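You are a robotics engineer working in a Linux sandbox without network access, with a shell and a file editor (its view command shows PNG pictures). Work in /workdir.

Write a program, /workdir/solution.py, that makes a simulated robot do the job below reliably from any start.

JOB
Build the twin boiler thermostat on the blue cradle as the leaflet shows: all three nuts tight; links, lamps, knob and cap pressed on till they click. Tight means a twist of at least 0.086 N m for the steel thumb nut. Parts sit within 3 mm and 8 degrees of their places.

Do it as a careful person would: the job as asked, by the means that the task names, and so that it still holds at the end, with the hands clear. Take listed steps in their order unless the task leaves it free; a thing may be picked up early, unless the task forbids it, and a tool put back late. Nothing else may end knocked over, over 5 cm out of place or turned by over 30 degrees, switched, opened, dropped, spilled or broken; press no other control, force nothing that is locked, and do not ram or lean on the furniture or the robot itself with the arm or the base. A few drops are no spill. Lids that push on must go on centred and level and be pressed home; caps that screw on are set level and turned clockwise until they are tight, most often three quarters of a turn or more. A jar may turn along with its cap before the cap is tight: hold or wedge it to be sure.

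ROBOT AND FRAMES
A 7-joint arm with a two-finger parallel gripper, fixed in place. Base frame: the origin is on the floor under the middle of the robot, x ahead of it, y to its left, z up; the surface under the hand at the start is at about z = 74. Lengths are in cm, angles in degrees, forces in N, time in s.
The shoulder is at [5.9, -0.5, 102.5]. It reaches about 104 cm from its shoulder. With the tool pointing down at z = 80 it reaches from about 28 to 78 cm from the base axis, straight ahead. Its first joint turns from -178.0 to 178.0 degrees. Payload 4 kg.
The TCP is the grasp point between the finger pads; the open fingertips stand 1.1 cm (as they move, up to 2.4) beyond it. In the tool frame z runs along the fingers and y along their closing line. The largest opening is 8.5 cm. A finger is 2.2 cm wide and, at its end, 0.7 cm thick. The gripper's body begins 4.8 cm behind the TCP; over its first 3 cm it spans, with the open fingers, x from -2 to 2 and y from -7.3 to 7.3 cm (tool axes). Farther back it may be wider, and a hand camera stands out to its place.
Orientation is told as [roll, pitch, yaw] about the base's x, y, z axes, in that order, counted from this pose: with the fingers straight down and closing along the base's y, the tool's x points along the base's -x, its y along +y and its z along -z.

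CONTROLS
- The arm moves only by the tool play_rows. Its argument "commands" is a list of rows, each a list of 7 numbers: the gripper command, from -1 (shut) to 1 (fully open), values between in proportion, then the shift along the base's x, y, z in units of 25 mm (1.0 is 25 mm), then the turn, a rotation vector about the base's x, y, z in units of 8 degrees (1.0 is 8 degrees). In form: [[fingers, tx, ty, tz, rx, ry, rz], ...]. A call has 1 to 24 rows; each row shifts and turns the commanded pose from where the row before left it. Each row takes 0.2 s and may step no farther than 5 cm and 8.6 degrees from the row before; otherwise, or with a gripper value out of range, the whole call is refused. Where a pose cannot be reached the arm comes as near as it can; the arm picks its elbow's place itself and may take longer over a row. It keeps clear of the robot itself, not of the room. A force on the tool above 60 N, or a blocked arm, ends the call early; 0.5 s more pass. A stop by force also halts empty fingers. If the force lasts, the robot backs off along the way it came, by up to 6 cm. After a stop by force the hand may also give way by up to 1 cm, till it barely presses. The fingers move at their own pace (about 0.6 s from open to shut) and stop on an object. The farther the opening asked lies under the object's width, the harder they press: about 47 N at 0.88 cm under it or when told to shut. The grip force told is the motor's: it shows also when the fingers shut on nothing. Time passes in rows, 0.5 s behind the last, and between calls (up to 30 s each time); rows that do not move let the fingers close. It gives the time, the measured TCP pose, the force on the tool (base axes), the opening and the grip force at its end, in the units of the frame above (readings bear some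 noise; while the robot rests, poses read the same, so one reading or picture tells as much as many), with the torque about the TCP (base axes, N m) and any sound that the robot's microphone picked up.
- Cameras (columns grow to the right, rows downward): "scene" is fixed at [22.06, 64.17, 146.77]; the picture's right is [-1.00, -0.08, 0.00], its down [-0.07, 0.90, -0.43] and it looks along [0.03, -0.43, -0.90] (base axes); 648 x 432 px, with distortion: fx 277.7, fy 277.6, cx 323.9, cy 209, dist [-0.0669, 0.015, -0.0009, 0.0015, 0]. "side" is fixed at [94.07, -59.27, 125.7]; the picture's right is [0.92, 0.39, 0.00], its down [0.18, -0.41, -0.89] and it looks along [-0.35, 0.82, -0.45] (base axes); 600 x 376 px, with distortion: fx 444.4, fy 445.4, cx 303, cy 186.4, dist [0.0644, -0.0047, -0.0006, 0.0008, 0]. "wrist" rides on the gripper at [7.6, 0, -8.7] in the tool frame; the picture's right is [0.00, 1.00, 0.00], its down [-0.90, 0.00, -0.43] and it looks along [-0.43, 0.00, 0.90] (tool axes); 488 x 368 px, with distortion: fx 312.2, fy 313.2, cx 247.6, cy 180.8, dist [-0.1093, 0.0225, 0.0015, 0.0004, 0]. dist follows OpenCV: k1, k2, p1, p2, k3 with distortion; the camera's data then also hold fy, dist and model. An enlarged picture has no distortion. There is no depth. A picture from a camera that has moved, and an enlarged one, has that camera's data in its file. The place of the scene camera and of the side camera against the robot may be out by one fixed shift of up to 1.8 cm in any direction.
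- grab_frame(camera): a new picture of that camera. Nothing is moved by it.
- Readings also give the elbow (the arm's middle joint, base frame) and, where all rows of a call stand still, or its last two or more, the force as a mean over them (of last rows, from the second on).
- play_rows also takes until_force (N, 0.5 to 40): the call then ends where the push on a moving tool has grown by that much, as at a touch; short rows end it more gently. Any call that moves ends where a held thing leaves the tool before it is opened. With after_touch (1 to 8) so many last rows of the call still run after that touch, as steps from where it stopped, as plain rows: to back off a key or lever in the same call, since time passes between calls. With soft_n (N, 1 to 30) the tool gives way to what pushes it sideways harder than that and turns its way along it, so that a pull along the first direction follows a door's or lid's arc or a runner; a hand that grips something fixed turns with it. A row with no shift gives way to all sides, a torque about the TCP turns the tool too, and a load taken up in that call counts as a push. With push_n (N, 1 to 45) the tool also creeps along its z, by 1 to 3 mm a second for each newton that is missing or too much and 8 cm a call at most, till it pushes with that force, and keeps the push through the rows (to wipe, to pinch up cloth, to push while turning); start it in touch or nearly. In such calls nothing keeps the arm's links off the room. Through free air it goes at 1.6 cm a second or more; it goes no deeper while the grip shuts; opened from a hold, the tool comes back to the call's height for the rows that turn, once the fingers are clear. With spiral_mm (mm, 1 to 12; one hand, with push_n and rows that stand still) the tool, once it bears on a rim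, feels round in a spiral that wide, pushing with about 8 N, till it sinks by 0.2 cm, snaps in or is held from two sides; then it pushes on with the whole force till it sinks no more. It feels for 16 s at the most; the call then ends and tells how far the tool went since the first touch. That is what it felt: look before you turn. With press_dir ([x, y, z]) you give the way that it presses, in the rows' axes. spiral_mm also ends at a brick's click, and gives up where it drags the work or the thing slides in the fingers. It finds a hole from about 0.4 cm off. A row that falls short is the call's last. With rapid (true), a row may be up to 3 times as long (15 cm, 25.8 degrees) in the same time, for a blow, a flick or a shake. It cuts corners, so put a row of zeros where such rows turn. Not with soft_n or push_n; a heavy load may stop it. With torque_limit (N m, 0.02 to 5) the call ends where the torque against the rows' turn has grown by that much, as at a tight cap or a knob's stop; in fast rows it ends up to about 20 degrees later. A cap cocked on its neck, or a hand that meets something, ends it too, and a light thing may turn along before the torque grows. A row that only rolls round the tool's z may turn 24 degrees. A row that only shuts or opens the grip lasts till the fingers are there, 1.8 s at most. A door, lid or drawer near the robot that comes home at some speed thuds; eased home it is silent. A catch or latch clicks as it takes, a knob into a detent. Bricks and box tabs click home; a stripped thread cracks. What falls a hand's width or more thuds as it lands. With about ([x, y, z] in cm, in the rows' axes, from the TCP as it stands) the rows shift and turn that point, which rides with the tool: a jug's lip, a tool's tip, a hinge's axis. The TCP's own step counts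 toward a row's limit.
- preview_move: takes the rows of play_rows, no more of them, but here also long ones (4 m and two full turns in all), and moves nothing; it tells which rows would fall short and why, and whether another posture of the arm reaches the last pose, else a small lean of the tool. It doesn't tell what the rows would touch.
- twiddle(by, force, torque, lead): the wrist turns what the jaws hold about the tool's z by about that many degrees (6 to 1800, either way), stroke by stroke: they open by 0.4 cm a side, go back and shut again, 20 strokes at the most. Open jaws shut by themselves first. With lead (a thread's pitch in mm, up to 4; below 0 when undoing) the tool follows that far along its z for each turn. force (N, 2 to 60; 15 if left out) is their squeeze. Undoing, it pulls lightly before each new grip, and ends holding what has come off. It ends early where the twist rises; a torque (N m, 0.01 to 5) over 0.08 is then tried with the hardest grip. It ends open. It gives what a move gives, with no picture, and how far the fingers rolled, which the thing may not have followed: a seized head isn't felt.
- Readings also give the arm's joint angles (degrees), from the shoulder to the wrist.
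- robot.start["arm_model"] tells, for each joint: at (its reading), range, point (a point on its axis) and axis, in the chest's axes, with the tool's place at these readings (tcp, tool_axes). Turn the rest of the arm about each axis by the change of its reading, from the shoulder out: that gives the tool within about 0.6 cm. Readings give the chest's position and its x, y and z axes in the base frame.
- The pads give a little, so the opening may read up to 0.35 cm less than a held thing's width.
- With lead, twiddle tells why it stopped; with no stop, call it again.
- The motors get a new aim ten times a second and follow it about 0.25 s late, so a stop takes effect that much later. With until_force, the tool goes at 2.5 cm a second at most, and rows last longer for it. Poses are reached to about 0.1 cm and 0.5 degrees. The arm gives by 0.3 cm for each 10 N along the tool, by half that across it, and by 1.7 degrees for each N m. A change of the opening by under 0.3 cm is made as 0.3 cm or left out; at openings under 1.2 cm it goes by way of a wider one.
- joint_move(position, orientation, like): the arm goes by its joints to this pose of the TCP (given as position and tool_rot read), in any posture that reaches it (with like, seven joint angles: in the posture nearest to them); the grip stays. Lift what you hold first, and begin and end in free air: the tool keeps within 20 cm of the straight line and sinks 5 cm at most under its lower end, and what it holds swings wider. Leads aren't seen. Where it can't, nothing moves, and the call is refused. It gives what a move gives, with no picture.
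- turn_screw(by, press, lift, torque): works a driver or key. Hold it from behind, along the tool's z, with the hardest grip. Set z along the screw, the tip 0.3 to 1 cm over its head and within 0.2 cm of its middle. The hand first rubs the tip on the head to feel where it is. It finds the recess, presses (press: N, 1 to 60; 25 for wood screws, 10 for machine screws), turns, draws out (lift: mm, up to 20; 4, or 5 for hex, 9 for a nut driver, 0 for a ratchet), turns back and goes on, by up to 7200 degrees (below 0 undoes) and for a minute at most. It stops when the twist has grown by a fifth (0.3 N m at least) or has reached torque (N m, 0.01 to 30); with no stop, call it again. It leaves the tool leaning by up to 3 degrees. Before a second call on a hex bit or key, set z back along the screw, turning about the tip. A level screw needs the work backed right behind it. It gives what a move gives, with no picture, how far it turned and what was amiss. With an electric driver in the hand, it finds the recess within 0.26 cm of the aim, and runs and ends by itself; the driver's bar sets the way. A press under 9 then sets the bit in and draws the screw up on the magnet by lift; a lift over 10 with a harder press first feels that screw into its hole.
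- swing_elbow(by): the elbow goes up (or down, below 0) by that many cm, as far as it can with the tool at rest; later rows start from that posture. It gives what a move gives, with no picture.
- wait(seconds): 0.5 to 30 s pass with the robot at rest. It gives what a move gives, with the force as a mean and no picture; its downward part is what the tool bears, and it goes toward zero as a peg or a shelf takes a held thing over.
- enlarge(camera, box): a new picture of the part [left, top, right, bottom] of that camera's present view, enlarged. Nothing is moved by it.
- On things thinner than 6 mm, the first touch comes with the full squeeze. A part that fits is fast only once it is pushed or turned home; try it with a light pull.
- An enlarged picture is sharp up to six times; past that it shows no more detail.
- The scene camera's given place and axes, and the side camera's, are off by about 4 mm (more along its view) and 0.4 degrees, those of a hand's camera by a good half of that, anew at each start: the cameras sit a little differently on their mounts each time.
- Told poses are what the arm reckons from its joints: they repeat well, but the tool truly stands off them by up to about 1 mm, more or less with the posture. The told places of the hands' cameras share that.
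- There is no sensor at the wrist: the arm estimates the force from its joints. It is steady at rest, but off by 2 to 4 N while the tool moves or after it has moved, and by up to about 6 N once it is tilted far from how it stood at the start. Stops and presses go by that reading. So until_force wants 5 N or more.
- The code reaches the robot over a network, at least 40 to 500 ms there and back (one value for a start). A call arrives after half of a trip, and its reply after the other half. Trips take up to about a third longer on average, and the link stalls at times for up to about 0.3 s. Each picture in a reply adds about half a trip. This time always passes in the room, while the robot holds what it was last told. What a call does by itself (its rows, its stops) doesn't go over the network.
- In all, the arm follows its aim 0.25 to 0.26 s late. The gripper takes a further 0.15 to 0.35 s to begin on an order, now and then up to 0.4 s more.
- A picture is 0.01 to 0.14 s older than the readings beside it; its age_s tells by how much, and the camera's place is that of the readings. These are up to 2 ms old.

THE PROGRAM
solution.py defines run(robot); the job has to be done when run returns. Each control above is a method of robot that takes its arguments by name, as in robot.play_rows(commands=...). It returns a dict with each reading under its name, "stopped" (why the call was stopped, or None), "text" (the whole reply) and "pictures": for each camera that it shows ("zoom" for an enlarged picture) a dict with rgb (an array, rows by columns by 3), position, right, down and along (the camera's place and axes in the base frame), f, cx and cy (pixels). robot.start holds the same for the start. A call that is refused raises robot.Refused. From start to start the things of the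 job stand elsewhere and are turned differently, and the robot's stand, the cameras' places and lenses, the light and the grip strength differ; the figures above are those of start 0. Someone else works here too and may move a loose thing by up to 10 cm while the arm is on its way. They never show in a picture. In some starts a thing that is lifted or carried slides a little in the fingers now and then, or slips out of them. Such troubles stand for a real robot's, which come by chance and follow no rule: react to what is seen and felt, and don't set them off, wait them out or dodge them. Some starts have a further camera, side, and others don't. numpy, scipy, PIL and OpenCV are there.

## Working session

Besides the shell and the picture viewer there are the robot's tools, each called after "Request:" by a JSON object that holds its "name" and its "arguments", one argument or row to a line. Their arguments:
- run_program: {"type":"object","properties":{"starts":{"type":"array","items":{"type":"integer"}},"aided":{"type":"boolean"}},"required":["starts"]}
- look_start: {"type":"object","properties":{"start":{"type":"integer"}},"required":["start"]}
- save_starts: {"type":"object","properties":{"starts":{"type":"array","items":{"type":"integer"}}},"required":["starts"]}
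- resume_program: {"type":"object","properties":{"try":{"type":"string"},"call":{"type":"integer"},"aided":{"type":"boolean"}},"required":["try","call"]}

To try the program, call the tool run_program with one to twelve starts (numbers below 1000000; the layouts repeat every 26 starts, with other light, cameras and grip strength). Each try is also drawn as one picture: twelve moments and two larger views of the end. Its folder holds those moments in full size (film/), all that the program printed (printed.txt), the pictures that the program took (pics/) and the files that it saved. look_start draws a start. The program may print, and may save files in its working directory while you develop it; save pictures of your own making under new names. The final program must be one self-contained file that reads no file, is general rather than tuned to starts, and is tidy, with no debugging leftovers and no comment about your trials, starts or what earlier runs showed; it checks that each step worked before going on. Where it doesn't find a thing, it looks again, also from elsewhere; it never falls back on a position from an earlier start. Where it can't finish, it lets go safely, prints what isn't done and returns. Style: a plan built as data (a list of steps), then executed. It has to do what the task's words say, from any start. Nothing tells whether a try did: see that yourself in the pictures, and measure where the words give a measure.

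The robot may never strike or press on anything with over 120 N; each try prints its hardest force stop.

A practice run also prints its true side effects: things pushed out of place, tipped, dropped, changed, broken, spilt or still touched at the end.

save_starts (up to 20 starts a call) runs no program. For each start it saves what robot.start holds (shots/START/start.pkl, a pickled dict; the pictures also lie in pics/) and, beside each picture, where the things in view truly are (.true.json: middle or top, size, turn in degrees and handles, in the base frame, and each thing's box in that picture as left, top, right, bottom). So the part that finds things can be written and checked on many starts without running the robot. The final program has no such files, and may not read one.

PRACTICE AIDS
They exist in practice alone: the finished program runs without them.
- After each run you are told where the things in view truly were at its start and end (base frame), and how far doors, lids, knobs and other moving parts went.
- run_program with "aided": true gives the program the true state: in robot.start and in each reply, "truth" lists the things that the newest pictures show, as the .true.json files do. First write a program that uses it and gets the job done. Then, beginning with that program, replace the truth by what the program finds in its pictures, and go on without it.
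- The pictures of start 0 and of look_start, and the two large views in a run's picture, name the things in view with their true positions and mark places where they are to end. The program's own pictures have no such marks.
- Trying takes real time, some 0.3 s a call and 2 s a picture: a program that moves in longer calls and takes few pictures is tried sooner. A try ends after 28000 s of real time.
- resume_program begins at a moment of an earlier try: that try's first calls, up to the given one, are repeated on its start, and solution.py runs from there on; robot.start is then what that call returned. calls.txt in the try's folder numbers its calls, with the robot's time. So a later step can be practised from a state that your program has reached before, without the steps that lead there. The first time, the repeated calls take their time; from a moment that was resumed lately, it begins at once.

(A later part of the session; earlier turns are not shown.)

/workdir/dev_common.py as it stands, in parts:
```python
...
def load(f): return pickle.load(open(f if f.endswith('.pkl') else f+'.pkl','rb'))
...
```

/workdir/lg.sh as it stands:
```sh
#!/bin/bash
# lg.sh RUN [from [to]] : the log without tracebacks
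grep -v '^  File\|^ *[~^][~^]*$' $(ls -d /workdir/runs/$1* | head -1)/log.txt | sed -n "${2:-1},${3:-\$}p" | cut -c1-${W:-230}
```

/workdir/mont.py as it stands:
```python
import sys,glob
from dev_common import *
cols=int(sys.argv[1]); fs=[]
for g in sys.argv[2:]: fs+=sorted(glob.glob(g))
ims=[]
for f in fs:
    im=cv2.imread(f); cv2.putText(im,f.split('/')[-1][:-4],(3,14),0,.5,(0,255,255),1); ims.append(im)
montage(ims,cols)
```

View /workdir/v.png

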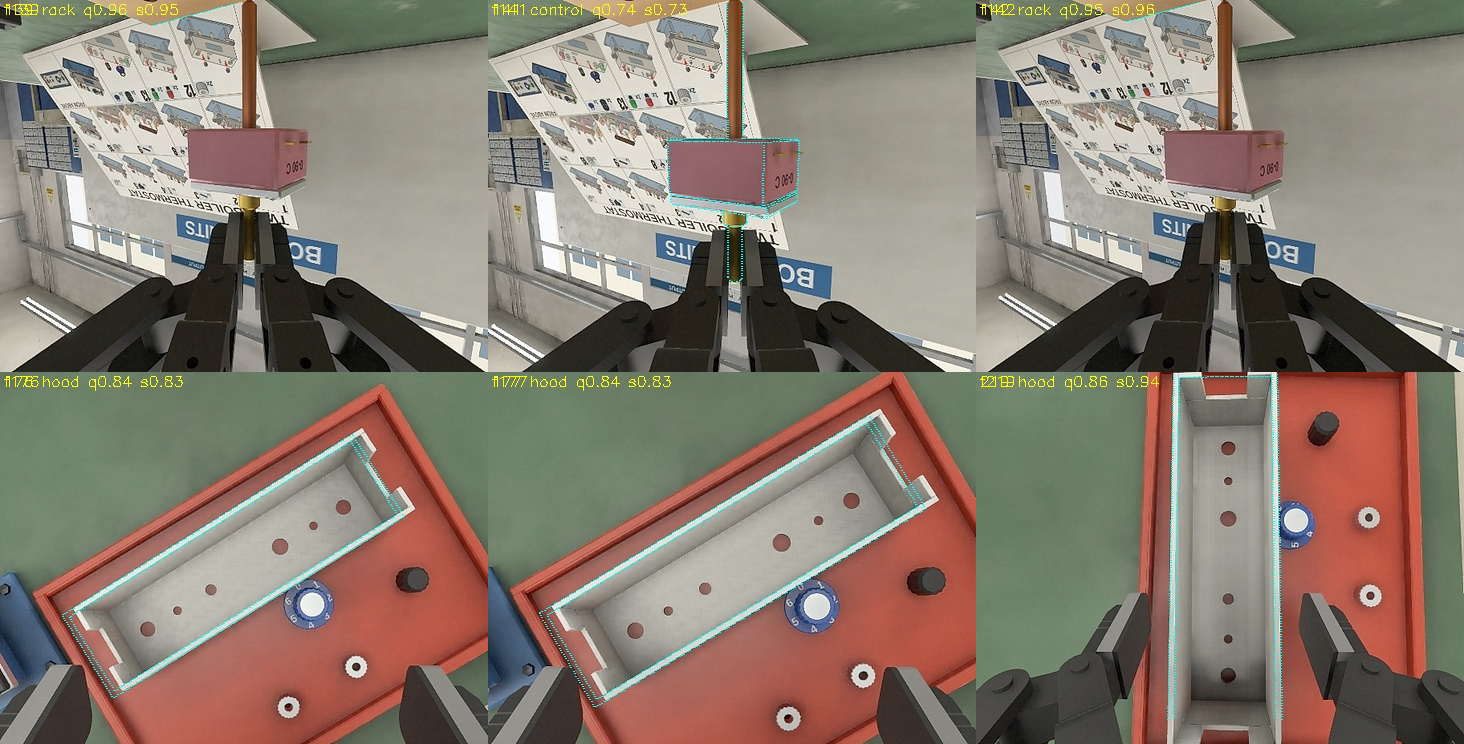

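```bash
cd /workdir && sed -n '579,583p' runs/030_start28/calls.txt | cut -c1-300; grep -n "#580" runs/030_start28/log.txt | cut -c100-600; for r in runs/02[4-9]*; do grep -v DROP $r/printed.txt | grep "slipped" | sed "s|^|$(basename $r) |; s/ the .* slipped.*//" ; done | tr '\n' ';'; echo; grep -l DROP runs/02[4-9]*/printed.txt; grep -c "robot's bod" runs/*/log.txt | grep -v ":0"
```

```text
579 1177.2 s play_rows
580 1180.4 s play_rows
581 1181.1 s play_rows
582 1182.5 s play_rows
583 1183.2 s play_rows
j3 -30 out of reach, approached as far as the arm can: row 13 (row 13: the arm would meet the robot's body; short by 1.7 cm and 5.0 degrees)
025_start12 right sleeve:;025_start12 right sleeve:;026_start11 left gland:;026_start15 right sleeve:;026_start15 left gland:;026_start7 control thermostat:;027_start12 back plate:;027_start25 back plate:;027_start25 right gland:;027_start8 right nut:;029_start24 back plate:;029_start24 right sleeve:;029_start24 right sleeve:;029_start8 clamp bar:;
runs/027_start24/log.txt:11
runs/030_start28/log.txt:15
```

View /workdir/runs/030_start28/film/11_1194s.png

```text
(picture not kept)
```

```bash
cd /workdir && grep "robot's bod" runs/027_start24/log.txt | cut -c1-110 | head -4;  grep "robot's bod" runs/030_start28/log.txt | cut -c1-110 | tail -3; python3 - <<'E'
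import pickle,json,glob
S=pickle.load(open('shots/0/start.pkl','rb')) if glob.glob('shots/0/start.pkl') else pickle.load(open(glob.glob('shots/*/start.pkl')[0],'rb'))
print([k for k in S]); print(str(S['arm_model'])[:1500])
for f in sorted(glob.glob('shots/*/start.pkl'))[:26:3]:
    S=pickle.load(open(f,'rb')); print(f, S['pictures']['scene']['position'])
E
python3 mont.py 2 start0/pics/000_side.png start0/pics/000_scene.png
```

```text
#251 play 24  t501 [19.1, 60.14, 86.23] e [ 0.72 -0.14 -7.45] F [0.7, -0.2, 1.4] w 5.28 0.0 j3 -171 stops so f
! take the arm did not arrive (stopped in row 17: the arm was blocked (arm near the robot's body); the command
! carry the arm did not arrive (stopped in row 17: the arm was blocked (arm near the robot's body); the comman
! do the arm did not arrive (stopped in row 17: the arm was blocked (arm near the robot's body); the commanded
#592 play 11  t1192 [3.61, 41.91, 100.01] e [ -2.05  14.09 -14.71] F [1.6, 3.0, -0.2] w 6.8 0.0 j3 -27 out of 
#593 play 1  t1193 [3.61, 41.91, 100.01] e [-0.01  0.04  1.99] F [1.6, 2.9, -0.3] w 6.8 0.0 j3 -27 out of reac
#594 play 1  t1194 [3.61, 41.91, 100.01] e [0.   0.   1.99] F [1.5, 3.1, -0.3] w 6.8 0.1 j3 -27 out of reach, 
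['stopped', 'text', 't', 'position', 'tool_rot', 'wrist_force', 'moment', 'width', 'grip_force', 'joint angles', 'elbow', 'chest position', 'chest axes', 'pictures', 'arm_model']
{'at': [-15.63, 19.38, -43.72, 93.89, 13.86, 72.0, 148.96], 'range': [[-175.0, 175.0], [-126.0, 126.0], [-175.0, 175.0], [2.0, 145.0], [-175.0, 175.0], [-117.0, 117.0], [-175.0, 175.0]], 'point': [[6.0, 0.0, -12.84], [5.85, -0.52, 0.0], [12.4, -3.01, 19.85], [18.85, -4.34, 39.84], [35.65, 6.36, 33.66], [44.32, 11.54, 30.45], [44.39, 11.62, 13.71]], 'axis': [[0.0, 0.0, 1.0], [0.2695, 0.963, 0.0], [-0.3195, 0.0894, -0.9434], [-0.4331, 0.8717, 0.2293], [-0.8192, -0.4868, 0.3033], [-0.5106, 0.8598, 0.001], [-0.0046, -0.0039, 1.0]], 'slides': [False, False, False, False, False, False, False], 'tcp': [44.45, 11.67, -0.5], 'tool_axes': [[-1.0, 0.0058, -0.0046], [0.0058, 1.0, 0.004], [0.0046, 0.0039, -1.0]]}
shots/0/start.pkl [ 22.06  64.17 146.77]
shots/11/start.pkl [  5.81  49.24 146.94]
shots/14/start.pkl [  5.74  49.5  146.81]
shots/17/start.pkl [ 39.54 -48.46 147.44]
shots/2/start.pkl [ 39.6   49.16 130.83]
shots/22/start.pkl [ 39.55 -63.68 147.19]
shots/25/start.pkl [ 39.79  49.32 146.72]
shots/5/start.pkl [  5.93  49.6  130.87]
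shots/8/start.pkl [  6.22  65.16 147.03]
```

View /workdir/v.png

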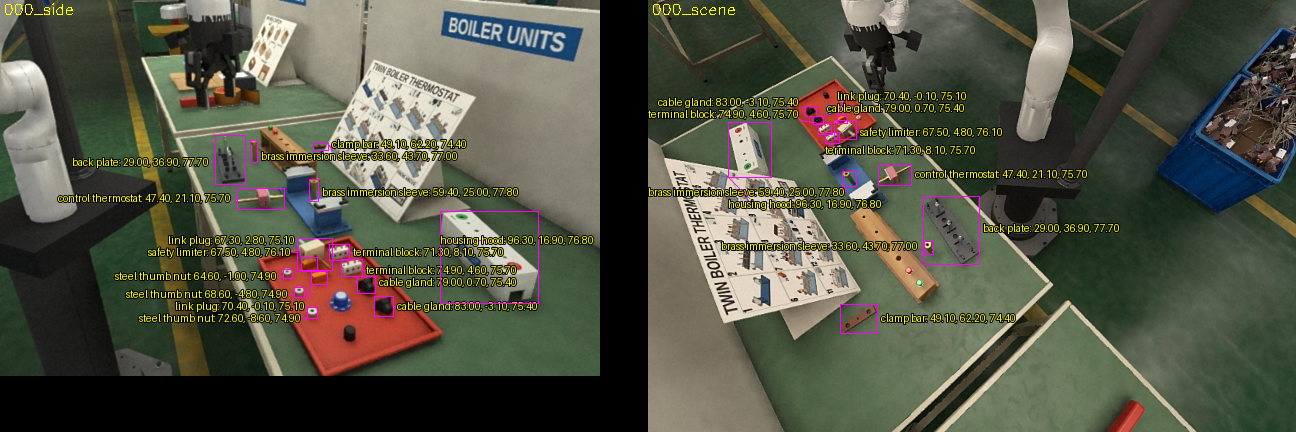

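```bash
cd /workdir && for r in runs/0[12]*; do [ -f $r/printed.txt ] && ! grep -q DROP $r/printed.txt && grep "slipped" $r/printed.txt | sed "s|^|$(basename $r) |; s/: the .* slipped.*//" ; done | tr '\n' ';'; echo; cat runs/030_start29/printed.txt | uniq -c | cut -c1-110;  grep -n "DROP\|STATE\|^ *! do" runs/030_start29/log.txt | cut -c1-100 | tail -30
```

```text
018_start6 back plate;021_start2 left gland;021_start6 back plate;021_start6 left gland;022_start2 right gland;025_start12 right sleeve;025_start12 right sleeve;026_start11 left gland;026_start15 right sleeve;026_start15 left gland;026_start7 control thermostat;027_start12 back plate;027_start25 back plate;027_start25 right gland;027_start8 right nut;029_start24 back plate;029_start24 right sleeve;029_start24 right sleeve;029_start8 clamp bar;
      1 DROP left sleeve
      1 left sleeve: the sleeve slipped out of the fingers
      1 DROP left gland
      1 left gland: the gland slipped out of the fingers
      1 DROP left terminal block
      1 left terminal block: the terminal slipped out of the fingers
      1 DROP middle nut
      1 middle nut: the nut slipped out of the fingers
      7 middle nut: the nut is not where it was
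      1 SKIP middle nut
      8 left nut: the nut cannot be taken where it lies
      1 SKIP left nut
      8 right nut: the nut cannot be taken where it lies
      1 SKIP right nut
      1 green lamp: the green lamp does not go into its place
      1 real 1685 s, calls 799
777:! do the nut is not where it was
812:! do the nut is not where it was
847:! do the nut is not where it was
882:! do the nut is not where it was
925:! do the nut is not where it was
964:! do the nut is not where it was
966:STATE 13 call 623
1000:STATE 14 call 647
1019:! do the nut cannot be taken where it lies
1029:! do the nut cannot be taken where it lies
1039:! do the nut cannot be taken where it lies
1049:! do the nut cannot be taken where it lies
1059:! do the nut cannot be taken where it lies
1069:! do the nut cannot be taken where it lies
1079:! do the nut cannot be taken where it lies
1089:! do the nut cannot be taken where it lies
1091:STATE 15 call 652
1101:! do the nut cannot be taken where it lies
1111:! do the nut cannot be taken where it lies
1121:! do the nut cannot be taken where it lies
1131:! do the nut cannot be taken where it lies
1141:! do the nut cannot be taken where it lies
1151:! do the nut cannot be taken where it lies
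1161:! do the nut cannot be taken where it lies
1171:! do the nut cannot be taken where it lies
1173:STATE 16 call 652
1241:! do the green lamp does not go into its place
1289:STATE 17 call 732
1323:STATE 18 call 755
1358:STATE 19 call 779
```

```bash
cd /workdir && ./lg.sh 030_start29 690 812 | grep -v "play [0-9]*  t\|> carry\|> take\|! carry\|! take" | cut -c1-130 | head -70; ls runs/030_start29/stock*
```

```text
f155 nut q0.65 s0.69 v1.00 [ 0.   -0.13 -0.   -0.46  0.31  6.23]
f156 nut q0.62 s0.66 v1.00 [ 0.   0.  -0.  -0.   0.   2.3]
#476 play 5 {'until_force': 9} t1030 [46.75, 15.48, 77.06] e [-0.02  0.04  0.06] F [2.5, 2.3, 0.7] w 2.72 0.0 j3 20 
> bring (921s)
DROP 10 16 [47.27 28.85 92.08]
! bring the nut slipped out of the fingers
! do the nut slipped out of the fingers
> do middle nut (927s)
> look_round (927s)
find nut (True,) [0.78, 0.68, 0.68] [49.22 26.23 74.45] [0. 0. 1.]
stock: dropped [] missing []
> examine nut (932s)
find nut (True,) [0.69, 0.65, 0.5] [49.16 26.18 74.37] [ 0.01 -0.   -1.  ]
f157 nut q0.69 s0.56 v0.93 [-0.02  0.   -0.26 -1.6   2.12 -0.03]
f158 nut q0.69 s0.56 v0.93 [-0.02  0.   -0.26 -1.6   2.12 -0.03]
f159 nut q0.69 s0.57 v0.93 [-0.07 -0.03 -0.26 -0.61  3.   -0.01]
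f160 nut q0.69 s0.57 v0.93 [-0.07 -0.03 -0.26 -0.61  3.   -0.01]
> make_room nut (937s)
> drag nut (937s)
f161 nut q0.68 s0.73 v0.88 [ 0.01  0.1   0.02  0.16 -0.12  2.56]
f162 nut q0.68 s0.73 v0.88 [ 0.    0.01  0.    0.   -0.    2.4 ]
#497 play 11 {'until_force': 7} t1077 [49.05, 26.93, 77.48] e [-0.02  0.   -0.83] F [1.9, 0.8, 3.2] w 0.0 42.4 j3 53 stopped in ro
#498 play 2 {'push_n': 8, 'press_dir': [0, 0, -1]} t1078 [49.07, 26.94, 77.48] e [-0.02 -0.01  0.  ] F [0.5, 0.1, 8.1] w 0.0 42.7 
#499 play 10 {'push_n': 8, 'press_dir': [0, 0, -1]} t1081 [44.73, 28.54, 76.51] e [-0.38  0.1   0.97] F [6.0, -1.0, 5.4] w 0.0 42.
> examine nut (959s)
find nut (True,) []
! examine the nut is not where it was
! do the nut is not where it was
> do middle nut (964s)
> look_round (964s)
find nut (True,) [0.83, 0.79, 0.61] [49.26 26.26 74.44] [0.01 0.   1.  ]
stock: dropped [] missing []
> examine nut (968s)
find nut (True,) [0.68, 0.66, 0.47] [49.15 26.2  74.35] [ 0.01 -0.01 -1.  ]
f163 nut q0.69 s0.56 v0.93 [-0.02 -0.   -0.28  0.25  3.34 -0.  ]
f164 nut q0.69 s0.56 v0.93 [-0.02 -0.   -0.28  0.25  3.34 -0.  ]
f165 nut q0.69 s0.57 v0.93 [-0.13 -0.06 -0.39 -1.34  3.66  0.01]
f166 nut q0.69 s0.57 v0.93 [-0.13 -0.06 -0.39 -1.34  3.66  0.01]
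> make_room nut (974s)
> drag nut (974s)
f167 nut q0.68 s0.72 v0.88 [ 0.04  0.11  0.02  0.53 -0.22  3.47]
f168 nut q0.67 s0.70 v0.89 [ 0.    0.    0.    0.   -0.    2.14]
#517 play 11 {'until_force': 7} t1122 [49.04, 26.95, 77.48] e [-0.    0.01 -0.86] F [4.1, -0.3, 1.3] w 0.0 42.5 j3 55 stopped in r
#518 play 2 {'push_n': 8, 'press_dir': [0, 0, -1]} t1123 [49.05, 26.98, 77.48] e [-0.01 -0.03  0.  ] F [2.4, -1.2, 8.1] w 0.0 42.8
#519 play 10 {'push_n': 8, 'press_dir': [0, 0, -1]} t1126 [44.74, 28.58, 76.5] e [-0.4   0.08  0.98] F [6.5, -1.0, 7.6] w 0.0 42.2
> examine nut (995s)
find nut (True,) []
! examine the nut is not where it was
! do the nut is not where it was
> do middle nut (1000s)
> look_round (1000s)
find nut (True,) [0.85, 0.82, 0.6] [49.18 26.26 74.43] [ 0.01 -0.    1.  ]
stock: dropped [] missing []
> examine nut (1005s)
find nut (True,) [0.7, 0.68, 0.5] [49.08 26.23 74.35] [ 0.01  0.   -1.  ]
f169 nut q0.68 s0.55 v0.96 [ 0.01 -0.   -0.24 -0.97  0.34 -0.03]
f170 nut q0.68 s0.55 v0.96 [ 0.01 -0.   -0.24 -0.97  0.34 -0.03]
f171 nut q0.69 s0.57 v0.96 [-0.11 -0.02 -0.3  -0.2   4.03  0.04]
f172 nut q0.69 s0.57 v0.96 [-0.11 -0.02 -0.3  -0.2   4.03  0.04]
> make_room nut (1009s)
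> drag nut (1009s)
f173 nut q0.69 s0.75 v0.93 [ 0.02  0.1   0.01  0.48 -0.26  3.61]
f174 nut q0.69 s0.75 v0.93 [ 0.   0.   0.   0.  -0.   2.4]
#537 play 11 {'until_force': 7} t1166 [49.0, 27.02, 77.49] e [-0.03 -0.04 -0.85] F [2.8, 0.9, 1.2] w 0.0 41.9 j3 58 stopped in row
#538 play 2 {'push_n': 8, 'press_dir': [0, 0, -1]} t1167 [49.01, 27.04, 77.48] e [-0.01 -0.02  0.01] F [1.0, 0.5, 8.0] w 0.0 42.6 
#539 play 10 {'push_n': 8, 'press_dir': [0, 0, -1]} t1170 [44.63, 28.63, 76.5] e [-0.33  0.1   0.99] F [6.7, -1.9, 7.5] w 0.0 42.6
> examine nut (1030s)
find nut (True,) []
! examine the nut is not where it was
! do the nut is not where it was
runs/030_start29/stock087.pkl
runs/030_start29/stock186.pkl
runs/030_start29/stock214.pkl
runs/030_start29/stock270.pkl
runs/030_start29/stock487.pkl
runs/030_start29/stock507.pkl
runs/030_start29/stock527.pkl
runs/030_start29/stock547.pkl
runs/030_start29/stock567.pkl
runs/030_start29/stock587.pkl
runs/030_start29/stock607.pkl
runs/030_start29/stock627.pkl
```

```bash
cd /workdir && r=runs/030_start29; python3 mont.py 3 $r/f157.jpg $r/f158.jpg $r/f162.jpg runs/030_start24/f13{1,2,6}.jpg; sed -n '1,110p' src/b1_parts.py
```

```text
# ---------------------------------------------------------------------------------------------
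# The things on the bench and the hand. x runs along the cradle, z up from a thing's seat.
# ---------------------------------------------------------------------------------------------
TABLE = 74.0
BOTH = (-1, 1)
CORNERS = list(itertools.product(BOTH, BOTH))


def loft(colour, sections):
    """A solid through rectangles, given with rising z as (z, x range, y range)."""
    return Solid(colour, [block(colour, xs, ys, (z, z + 1)).rings[0] for z, xs, ys in sections])


def fingertip(opening):
    """How far the fingertips stand beyond the TCP."""
    return np.sqrt(5.75 ** 2 - (opening / 2 - 0.57) ** 2) - 3.37


def pads(opening):
    tip = fingertip(opening)
    arc = [(0.61 + 0.49 * np.cos(a), tip - 0.49 + 0.49 * np.sin(a)) for a in np.radians(range(0, 91, 30))]
    face = [(-1.1, tip - 3.75)] + [(-x, z) for x, z in arc] + arc[::-1] + [(1.1, tip - 3.75)]
    pad = Solid("dark", [[(x, opening / 2 + y, z) for x, z in face] for y in (0.02, 0.68)])
    return [pad, pad.placed(turn(Z, 180))]


def fingers(opening):
    """The fingers behind their pads, and the palm."""
    tip, gap = fingertip(opening), opening / 2
    crank = np.radians(33.3) - np.arcsin((gap - 0.57) / 5.75)
    knee, knee_z = 3.76 + 3.17 * np.cos(crank), 3.17 * np.sin(crank) - 8.39
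    finger = [loft("black", [(tip - 4.9, 1.1, (gap + 0.2, gap + 3.1)), (tip - 0.65, 0.75, (gap + 0.6, gap + 1.3))]),
              loft("black", [(-9.5, 1.95, (0.7, knee - 0.5)), (knee_z, 1.95, (0.7, knee)),
                             (tip - 3.9, 1.45, (gap + 0.15, gap + 2.7))])]
    palm = loft("black", [(-10.4, 1.95, 4.2), (-7.2, 1.95, 4.2), (-4.85, 1.9, 1.8)])
    return finger + [s.placed(turn(Z, 180)) for s in finger] + [palm]


WRIST = [rod("black", [(4.5, -35), (4.5, -14), (4.0, -10.2)], sides=10),
         block("black", (-5.4, -2.9), 1.7, (-12.3, -8.4)), block("white", (0, 8), 4.6, (-17.2, -13.4)),
         loft("black", [(-13.0, (3, 8), 1.0), (-10.3, (6.2, 10.0), 2.4), (-8.2, (7.7, 8.9), 2.4)])]


@functools.lru_cache(maxsize=None)
def hand_shape(opening, with_pads=True, with_wrist=True):
    return Shape(fingers(opening) + pads(opening) * with_pads + WRIST * with_wrist)


def cradle_shape():
    solids = [block("blue", 12.02, 4.04, (0, 0.8), 0.12)]
    for s in BOTH:
        solids += [block("blue", (8.0 * s, 9.25 * s), 3.0, (0.7, 5.48)),
                   block("white", (6.68 * s, 10.87 * s), 3.55, (5.43, 6.2))]
    for s, t in CORNERS:
        solids += [block("black", (10.3 * s, 10.86 * s), (1.57 * t, 3.56 * t), (6.18, 6.88)),
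                   block("black", (8.94 * s, 10.4 * s), (2.98 * t, 3.56 * t), (6.18, 6.88))]
    return Shape(solids)


def rack_shape():
    walls = [block("wood", (x - 0.5, x + 0.5), 2.55, (0.3, 5.4)) for x in (-13.9, -5.7, 13.9)]
    holes = [(-12, 0.51), (-8, 0.51), (-3.6, 0.62), (0.8, 0.62), (5.8, 0.34), (11.6, 0.34)]
    return Shape([block("wood", 14.42, 2.6, (5.3, 6.18)), block("wood", 14.4, 3.5, (0, 0.4))],
                 [mark(circle(r, 6.18, (x, 0))) for x, r in holes], walls)


def tray_shape():
    return Shape([block("red", 14.43, 9.93, (0, 0.4))]
                 + [block("red", 14.43, (9.08 * s, 9.93 * s), (0.3, 1.35)) for s in BOTH]
                 + [block("red", (13.6 * s, 14.43 * s), 9.93, (0.3, 1.35)) for s in BOTH])


def leaflet_shape():
    return Shape([block("white", 20.9, (0, 0.3), (0, 30.0)).placed(turn(X, -30)),
                  block("white", 20.9, (0.2, 19.0), (0, 0.2))])


def stud(x, radius, shoulder, top):
    return [rod("steel", [(radius, 0.9), (radius, shoulder)], (x, 0), 16),
            rod("steel", [(0.247, shoulder - 0.1), (0.247, top - 0.148), (0.153, top)], (x, 0), 16)]


def plate_shape():
    low = [block("dark", (x * s - 0.12, x * s + 0.12), 1.5, (0.9, 2.2)) for x in (1.03, 4.77) for s in BOTH]
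    for s, t in CORNERS:
        low += [block("dark", (6.54 * s, 8.54 * s), (1.35 * t, 2.11 * t), (0.9, 1.48)),
                block("dark", (8.835 * s, 9.635 * s), (1.24 * t, 1.86 * t), (0.9, 2.4))]
    return Shape([block("dark", 10.17, 2.888, (0, 0.972))] + stud(0, 0.357, 4.4, 6.105)
                 + stud(-5.71, 0.4, 6.2, 7.4) + stud(5.71, 0.4, 6.2, 7.4),
                 [mark(circle(0.683, 0.972, (2.9 * s, 0))) for s in BOTH], low)


def sleeve_shape():
    return Shape([rod("brass", [(0.5, 0), (0.59, 0.12), (0.59, 5.3)]),
                  rod("brass", [(0.993, 5.2), (0.993, 6.04), (0.948, 6.08)], sides=6)],
                 [mark(circle(0.507, 6.08, sides=6))])


def gland_shape():
    round_parts = [rod("black", [(0.534, -0.666), (0.688, -0.52), (0.688, 0)]),
                   rod("black", [(1.163, 0), (1.163, 0.952)], sides=6, phase=30),
                   rod("black", [(0.895, 0.5), (0.895, 1.642), (0.743, 1.932), (0.38, 2.052)])]
    level = shift(z=1) @ turn(Y, 90)
    return Shape([block("black", 0.145, 1.493, (0, 2.0), 0.05)] + [s.placed(level) for s in round_parts],
                 [mark(apply(level, circle(0.38, 2.052, sides=14)), X)])


def terminal_shape():
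    pins = [rod("brass", [(0.2, 1.0), (0.2, 2.49), (0.11, 2.6)], (0, 0.7 * s), 14) for s in BOTH]
    ports = [mark(apply(shift(0.708 * s, y, 0.99) @ turn(Y, 90), circle(0.25, 0, sides=14)), s * X)
```

View /workdir/v.png

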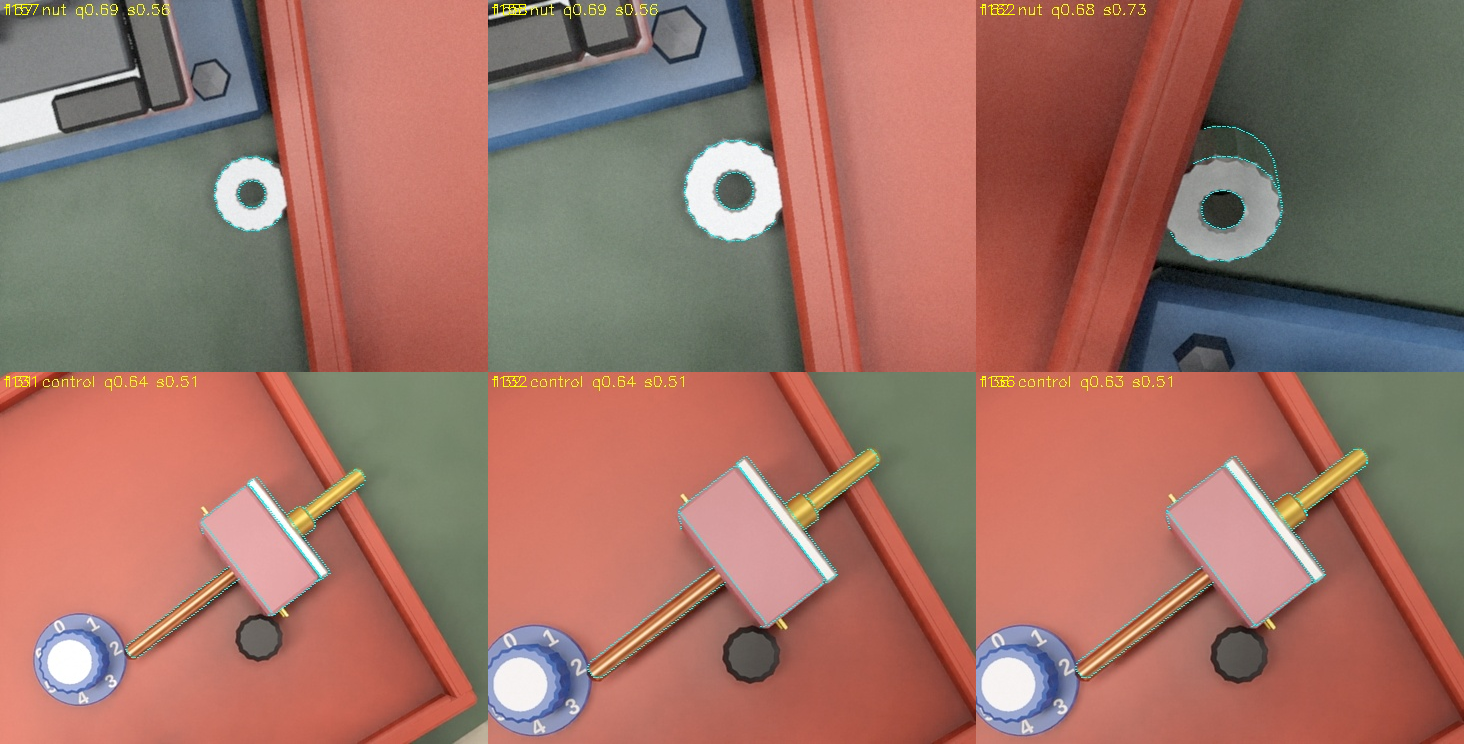

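```bash
cd /workdir && cat dev/catch.py; cat dev/ed.py; cat xb.sh; sed -n '110,159p' src/b1_parts.py; grep -n "^def \|^class \|    def " src/a_geometry.py | tr '\n' ';' | sed 's/  */ /g'
```

```text
"""For steps named by argv: first lower, spiral displacement in the plate frame."""
import sys, glob, re, numpy as np
np.set_printoptions(precision=2, suppress=True)
u = np.array([1, -1, 0]) / 2 ** .5; v = np.array([1, 1, 0]) / 2 ** .5
pat = sys.argv[1]; n = c = 0
for f in sorted(glob.glob('/workdir/runs/0[2-9]*/log.txt')):
    if f.split('/')[3][:3] < (sys.argv[2] if len(sys.argv) > 2 else '021'): continue
    L = open(f).read().split('\n')
    for i, l in enumerate(L):
        m = re.search(r'> put (.*%s.*) \(' % pat, l)
        if not m: continue
        j = next((k for k in range(i, len(L)) if re.search(r'[=!] put', L[k])), len(L) - 1); n += 1
        seg = '\n'.join(L[i:j + 1]); lows = re.findall(r'= lower (\S+)', seg); sp = [np.array(eval(x)) for x in re.findall(r'first touch: (\[[^]]*\])', seg)]
        if sp:
            c += 1; pos = [np.array(eval(x)) for x in re.findall(r' t\d+ (\[[^]]*\])', seg)]
            print(f.split('/')[3], m.group(1), lows, [np.array([s @ u, s @ v, s[2]]) for s in sp], 'net', np.array([(pos[-2] - pos[0]) @ u, (pos[-2] - pos[0]) @ v]), 'BAD' if '! inspect' in '\n'.join(L[j:j + 12]) else '')
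print(c, 'of', n)
def sub(p,*pairs):
    p='/workdir/'+p; s=open(p).read()
    for a,b in zip(pairs[::2],pairs[1::2]):
        assert a in s,(p,a); s=s.replace(a,b)
    open(p,'w').write(s)
def between(p,a,b,new):
    p='/workdir/'+p; s=open(p).read(); i=s.index(a); j=s.index(b,i) if b else len(s); open(p,'w').write(s[:i]+new+s[j:])
#!/bin/bash
# xb.sh extra.py : build that only surveys and then runs extra(b)
cd /workdir; ./build.sh "dict(keep=1)" $1; python3 - <<'E2'
s=open('/workdir/solution.py').read()
s=s.replace("    try: _run(Spy(robot))","    try: Builder(Spy(robot)).stock_up('plate', 0)")
open('/workdir/solution.py','w').write(s)
E2
    ports = [mark(apply(shift(0.708 * s, y, 0.99) @ turn(Y, 90), circle(0.25, 0, sides=14)), s * X)
             for s in BOTH for y in (-1.1, 0, 1.1)]
    return Shape([block("white", 0.708, 1.806, (0, 1.8), 0.1)] + pins,
                 ports + [mark(circle(0.186, 1.8, (0, 1.5 * s), 14)) for s in BOTH])


def thermostat_shape(colour, stem):
    return Shape([block(colour, 1.7, 2.1, (0, 2.2), 0.11), block("steel", 1.5, 2.15, (2.2, 2.6), 0.04),
                  rod("copper", [(0.18, -4.95), (0.295, -4.8), (0.295, 0.1)], sides=16)] + stem)


def hood_shape():
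    holes = [(-8.2, 0.51), (-5.7, 0.29), (-2.9, 0.38), (2.9, 0.568), (5.7, 0.29), (8.2, 0.51)]
    label = [(-3.9, -2.9, 1.7), (3.9, -2.9, 1.7), (3.9, -2.9, 3.87), (-3.9, -2.9, 3.87)]
    rings = [rod(colour, [(1.14, 5.58), (1.14, 5.602)], (x, 0)) for colour, x in (("green", -8.2), ("red", 8.2))]
    mouth = [(9.9, 2.6, 0), (-9.9, 2.6, 0), (-9.9, -2.6, 0), (9.9, -2.6, 0)]
    return Shape([block("white", 10.2, 2.9, (0, 5.6))] + rings,
                 [mark(circle(r, 5.602, (x, 0))) for x, r in holes] + [mark(label, -Y), mark(mouth, -Z)])


def lamp_shape(colour):
    return Shape([rod(colour, [(0.747, 0.33), (0.747, 1.19), (0.502, 1.44)]), rod("steel", [(0.75, 0), (0.75, 0.33)]),
                  rod("black", [(0.385, -1.07), (0.486, -0.97), (0.486, 0.1)])], [mark(circle(0.502, 1.44))])


def link_shape():
    seams = [mark([(0.54 * s, -1.3, 0.913), (0.54 * s, 1.3, 0.913)], s * X)[:1] for s in BOTH]
    return Shape([loft("orange", [(0, 0.54, 1.3), (1.47, 0.54, 1.3), (1.53, 0.48, 1.24)])], seams)


SHAPES = {
    "bench": Shape([block("bench", 60, (0, 70), (-3, 0))]),
    "cradle": cradle_shape(), "rack": rack_shape(), "tray": tray_shape(), "leaflet": leaflet_shape(),
    "plate": plate_shape(), "sleeve": sleeve_shape(), "gland": gland_shape(), "terminal": terminal_shape(),
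    "link": link_shape(),
    "control": thermostat_shape("pink", [rod("brass", [(0.5, 2), (0.5, 3.42), (0.44, 3.48)]),
                                         rod("brass", [(0.3, 2), (0.3, 5.93), (0.2, 6.05)], sides=16)]),
    "limiter": thermostat_shape("cream", [rod("steel", [(0.5, 2), (0.5, 5.4), (0.44, 5.46)]),
                                          rod("red", [(0.224, 5), (0.224, 5.93)], sides=14)]),
    "bar": Shape([block("brown", 4.4, 1.0, (0, 0.79))],
                 [mark(circle(r, z, (x, 0)), s * Z) for x, r in ((-2.9, 0.574), (0, 0.293), (2.9, 0.574))
                  for z, s in ((0, -1), (0.79, 1))]),
    "nut": Shape([rod("steel", [(0.71, 0), (0.765, 0.06), (0.765, 0.98)])],
                 [mark(circle(0.28, 0.98, sides=14)), mark(circle(0.28, 0, sides=14), -Z)]),
    "hood": hood_shape(), "green lamp": lamp_shape("green"), "red lamp": lamp_shape("red"),
    "knob": Shape([rod("navy", [(1.8, 0), (1.8, 0.247)], sides=28), rod("navy", [(1.19, 0.1), (1.19, 1.77), (1.0, 1.93)]),
                   rod("white", [(0.805, 1.91), (0.805, 1.932)])]),
    "cap": Shape([rod("black", [(0.885, 0), (0.885, 1.62), (0.692, 1.89)])],
                 [mark(circle(0.692, 1.89)), mark(circle(0.523, 0), -Z), seam(circle(0.885, 1.286))]),
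}
16:def unit(v):;21:def norm(v):;25:def pose(rot=None, at=(0, 0, 0)):;33:def shift(x=0.0, y=0.0, z=0.0):;37:def turn(axis, degrees):;41:def inv(T):;45:def apply(T, points):;52:def moved(T, by):;56:def distance(A, B):;60:def turn_between(A, B):;65:def stepped(T, steps, axes, pivot):;75:def spun(T, rotvec, about):;81:def swing(a, b):;89:def angle(a, b):;93:def heading(v):;97:def wrap(degrees, period=360.0):;101:class Solid:;107: def __init__(self, colour, rings, core=None):;122: def placed(self, T):;126:def block(colour, xs, ys, zs, bevel=0.0):;130: def ring(z, inset, cut=0.0):;144:def circle(radius, z, at=(0, 0), sides=20, phase=0.0):;152:def rod(colour, profile, at=(0, 0), sides=20, phase=0.0):;157:def mark(outline, normal=Z):;164:def seam(outline):;171:class Shape:;174: def __init__(self, solids, marks=(), faint=()):;191: def skin(self):;207: def wire(self):;214: def hides(self, T, points, eye, skin=0.02):;231: def distance(self, points):;237:def gap(one, other, far=1.0):;251:def spaced(points, apart, most):;
```

```bash
cd /workdir && cat runs/02[6-9]*/log.txt runs/030*/log.txt | grep -E "^ *f[0-9]+ (plate|hood|cradle|rack) " | awk '{v=substr($5,2); if (v<0.16) print $2, $4, $5}' | sort | uniq -c | sort -k2,2 -k4,4 | awk '{printf "%s %s %s; ", $2,$3,$4}' | cut -c1-1500; echo; sed -n 171,257p src/a_geometry.py
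```

```text
plate s0.28 v0.02; plate s0.53 v0.03; plate s0.77 v0.05; rack s0.00 v0.00; rack s0.91 v0.01; rack s0.95 v0.01; rack s0.96 v0.01; rack s0.81 v0.04; rack s0.77 v0.05; rack s0.48 v0.05; rack s0.76 v0.08; rack s0.74 v0.09; rack s0.76 v0.09; rack s0.79 v0.12; rack s0.71 v0.12; rack s0.80 v0.14; rack s0.83 v0.14; rack s0.75 v0.15; 

class Shape:
    """Solids, with the edges that a camera can see and the planes that bound them."""

    def __init__(self, solids, marks=(), faint=()):
        self.solids = list(solids) + list(faint)
        groups = [(s.edges, 1.0, 0.0 if s.core else 1.0) for s in solids]
        groups += [(s.core.edges, 0.0, 0.3) for s in solids if s.core] + [(m, 0.0, 1.0) for m in marks]
        self.edges = np.concatenate([g[0] for g in groups])
        self.rim_weight, self.face_weight = (
            np.concatenate([np.full(len(g[0]), g[k]) for g in groups]) for k in (1, 2))
        bend = (self.edges[:, 2] * self.edges[:, 3]).sum(1)
        self.face_weight[(bend > np.cos(np.radians(52))) & (self.rim_weight > 0)] = 0
        self.planes = np.concatenate([s.planes for s in self.solids]).astype(np.float32)
        self.first_plane = np.cumsum([0] + [len(s.planes) for s in self.solids[:-1]])
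        self.points = np.concatenate([s.points for s in self.solids])
        self.low, self.high = self.points.min(0), self.points.max(0)
        self.middle = (self.low + self.high) / 2
        self.radius = np.linalg.norm(self.points - self.middle, axis=1).max()

    def skin(self):
        """Points spread over the outer surface, with their normals and colours."""
        hulls = [ConvexHull(s.points) for s in self.solids]
        corners = np.concatenate([h.points[h.simplices] for h in hulls])
        normals = np.concatenate([h.equations[:, :3] for h in hulls])
        colours = np.concatenate([[s.colour] * len(h.simplices) for s, h in zip(self.solids, hulls)])
        areas = np.linalg.norm(np.cross(corners[:, 1] - corners[:, 0], corners[:, 2] - corners[:, 0]), axis=1)
        for colour in set(colours):
            areas[colours == colour] /= np.sqrt(areas[colours == colour].sum())
        dice = np.random.default_rng(0)
        k = dice.choice(len(areas), 1200, p=areas / areas.sum())
        points = np.einsum("nc,nci->ni", dice.dirichlet([1, 1, 1], len(k)), corners[k])
        outer = self.distance(points + 0.01 * normals[k]) > 0
        return points[outer], normals[k][outer], colours[k][outer]

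    def wire(self):
        """Points along all edges, close enough together to show where the shape meets another."""
        a, b = self.edges[:, 0], self.edges[:, 1]
        counts = (np.linalg.norm(b - a, axis=1) / 0.3).astype(int) + 1
        points = np.concatenate([np.linspace(p, q, n + 1) for p, q, n in zip(a, b, counts)])
        return points[np.unique((points / 0.15).round(), axis=0, return_index=True)[1]]

    def hides(self, T, points, eye, skin=0.02):
        """Which points are hidden from the eye by this shape at pose T."""
        back = inv(T)
        points, eye = apply(back, points), apply(back, eye)
        rays = eye - points
        share = np.clip(((self.middle - points) * rays).sum(1) / (rays * rays).sum(1), 0, 1)
        near = np.linalg.norm(points + share[:, None] * rays - self.middle, axis=1) < self.radius
        hidden = np.zeros(len(points), bool)
        if near.any():
            room = self.planes[:, 3:] - skin - self.planes[:, :3] @ points[near].T.astype(np.float32)
            rate = self.planes[:, :3] @ rays[near].T.astype(np.float32)
            cross = room / np.where(rate == 0, 1e-9, rate)
            enter = np.maximum.reduceat(np.where(rate < 0, cross, 0), self.first_plane)
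            leave = np.minimum.reduceat(np.where(rate >= 0, cross, 1), self.first_plane)
            hidden[near] = (np.maximum(enter, 0) < np.minimum(leave, 1)).any(0)
        return hidden

    def distance(self, points):
        """The distance of points (own frame) from the surface; near corners it comes out less."""
        beyond = self.planes[:, :3] @ points.T.astype(np.float32) - self.planes[:, 3:]
        return np.maximum.reduceat(beyond, self.first_plane).min(0)


def gap(one, other, far=1.0):
    """The room between two (shape, pose) pairs, up to far."""
    if norm(apply(one[1], one[0].middle) - apply(other[1], other[0].middle)) < one[0].radius + other[0].radius + far:
        for (a, A), (b, B) in ((one, other), (other, one)):
            T = inv(B) @ A
            corners = apply(T, a.points)
            if (corners.min(0) > b.high + far).any() or (corners.max(0) < b.low - far).any():
                break
            points = apply(T, a.wire)
            points = points[((points > b.low - far) & (points < b.high + far)).all(1)]
            far = min(far, b.distance(points).min()) if len(points) else far
    return float(far)


def spaced(points, apart, most):
    """The indices of the first points that lie that far apart."""
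    kept, free = [], np.ones(len(points), bool)
    while free.any() and len(kept) < most:
        kept.append(int(free.argmax()))
        free &= np.linalg.norm(points - points[kept[-1]], axis=1) > apart
    return kept
```

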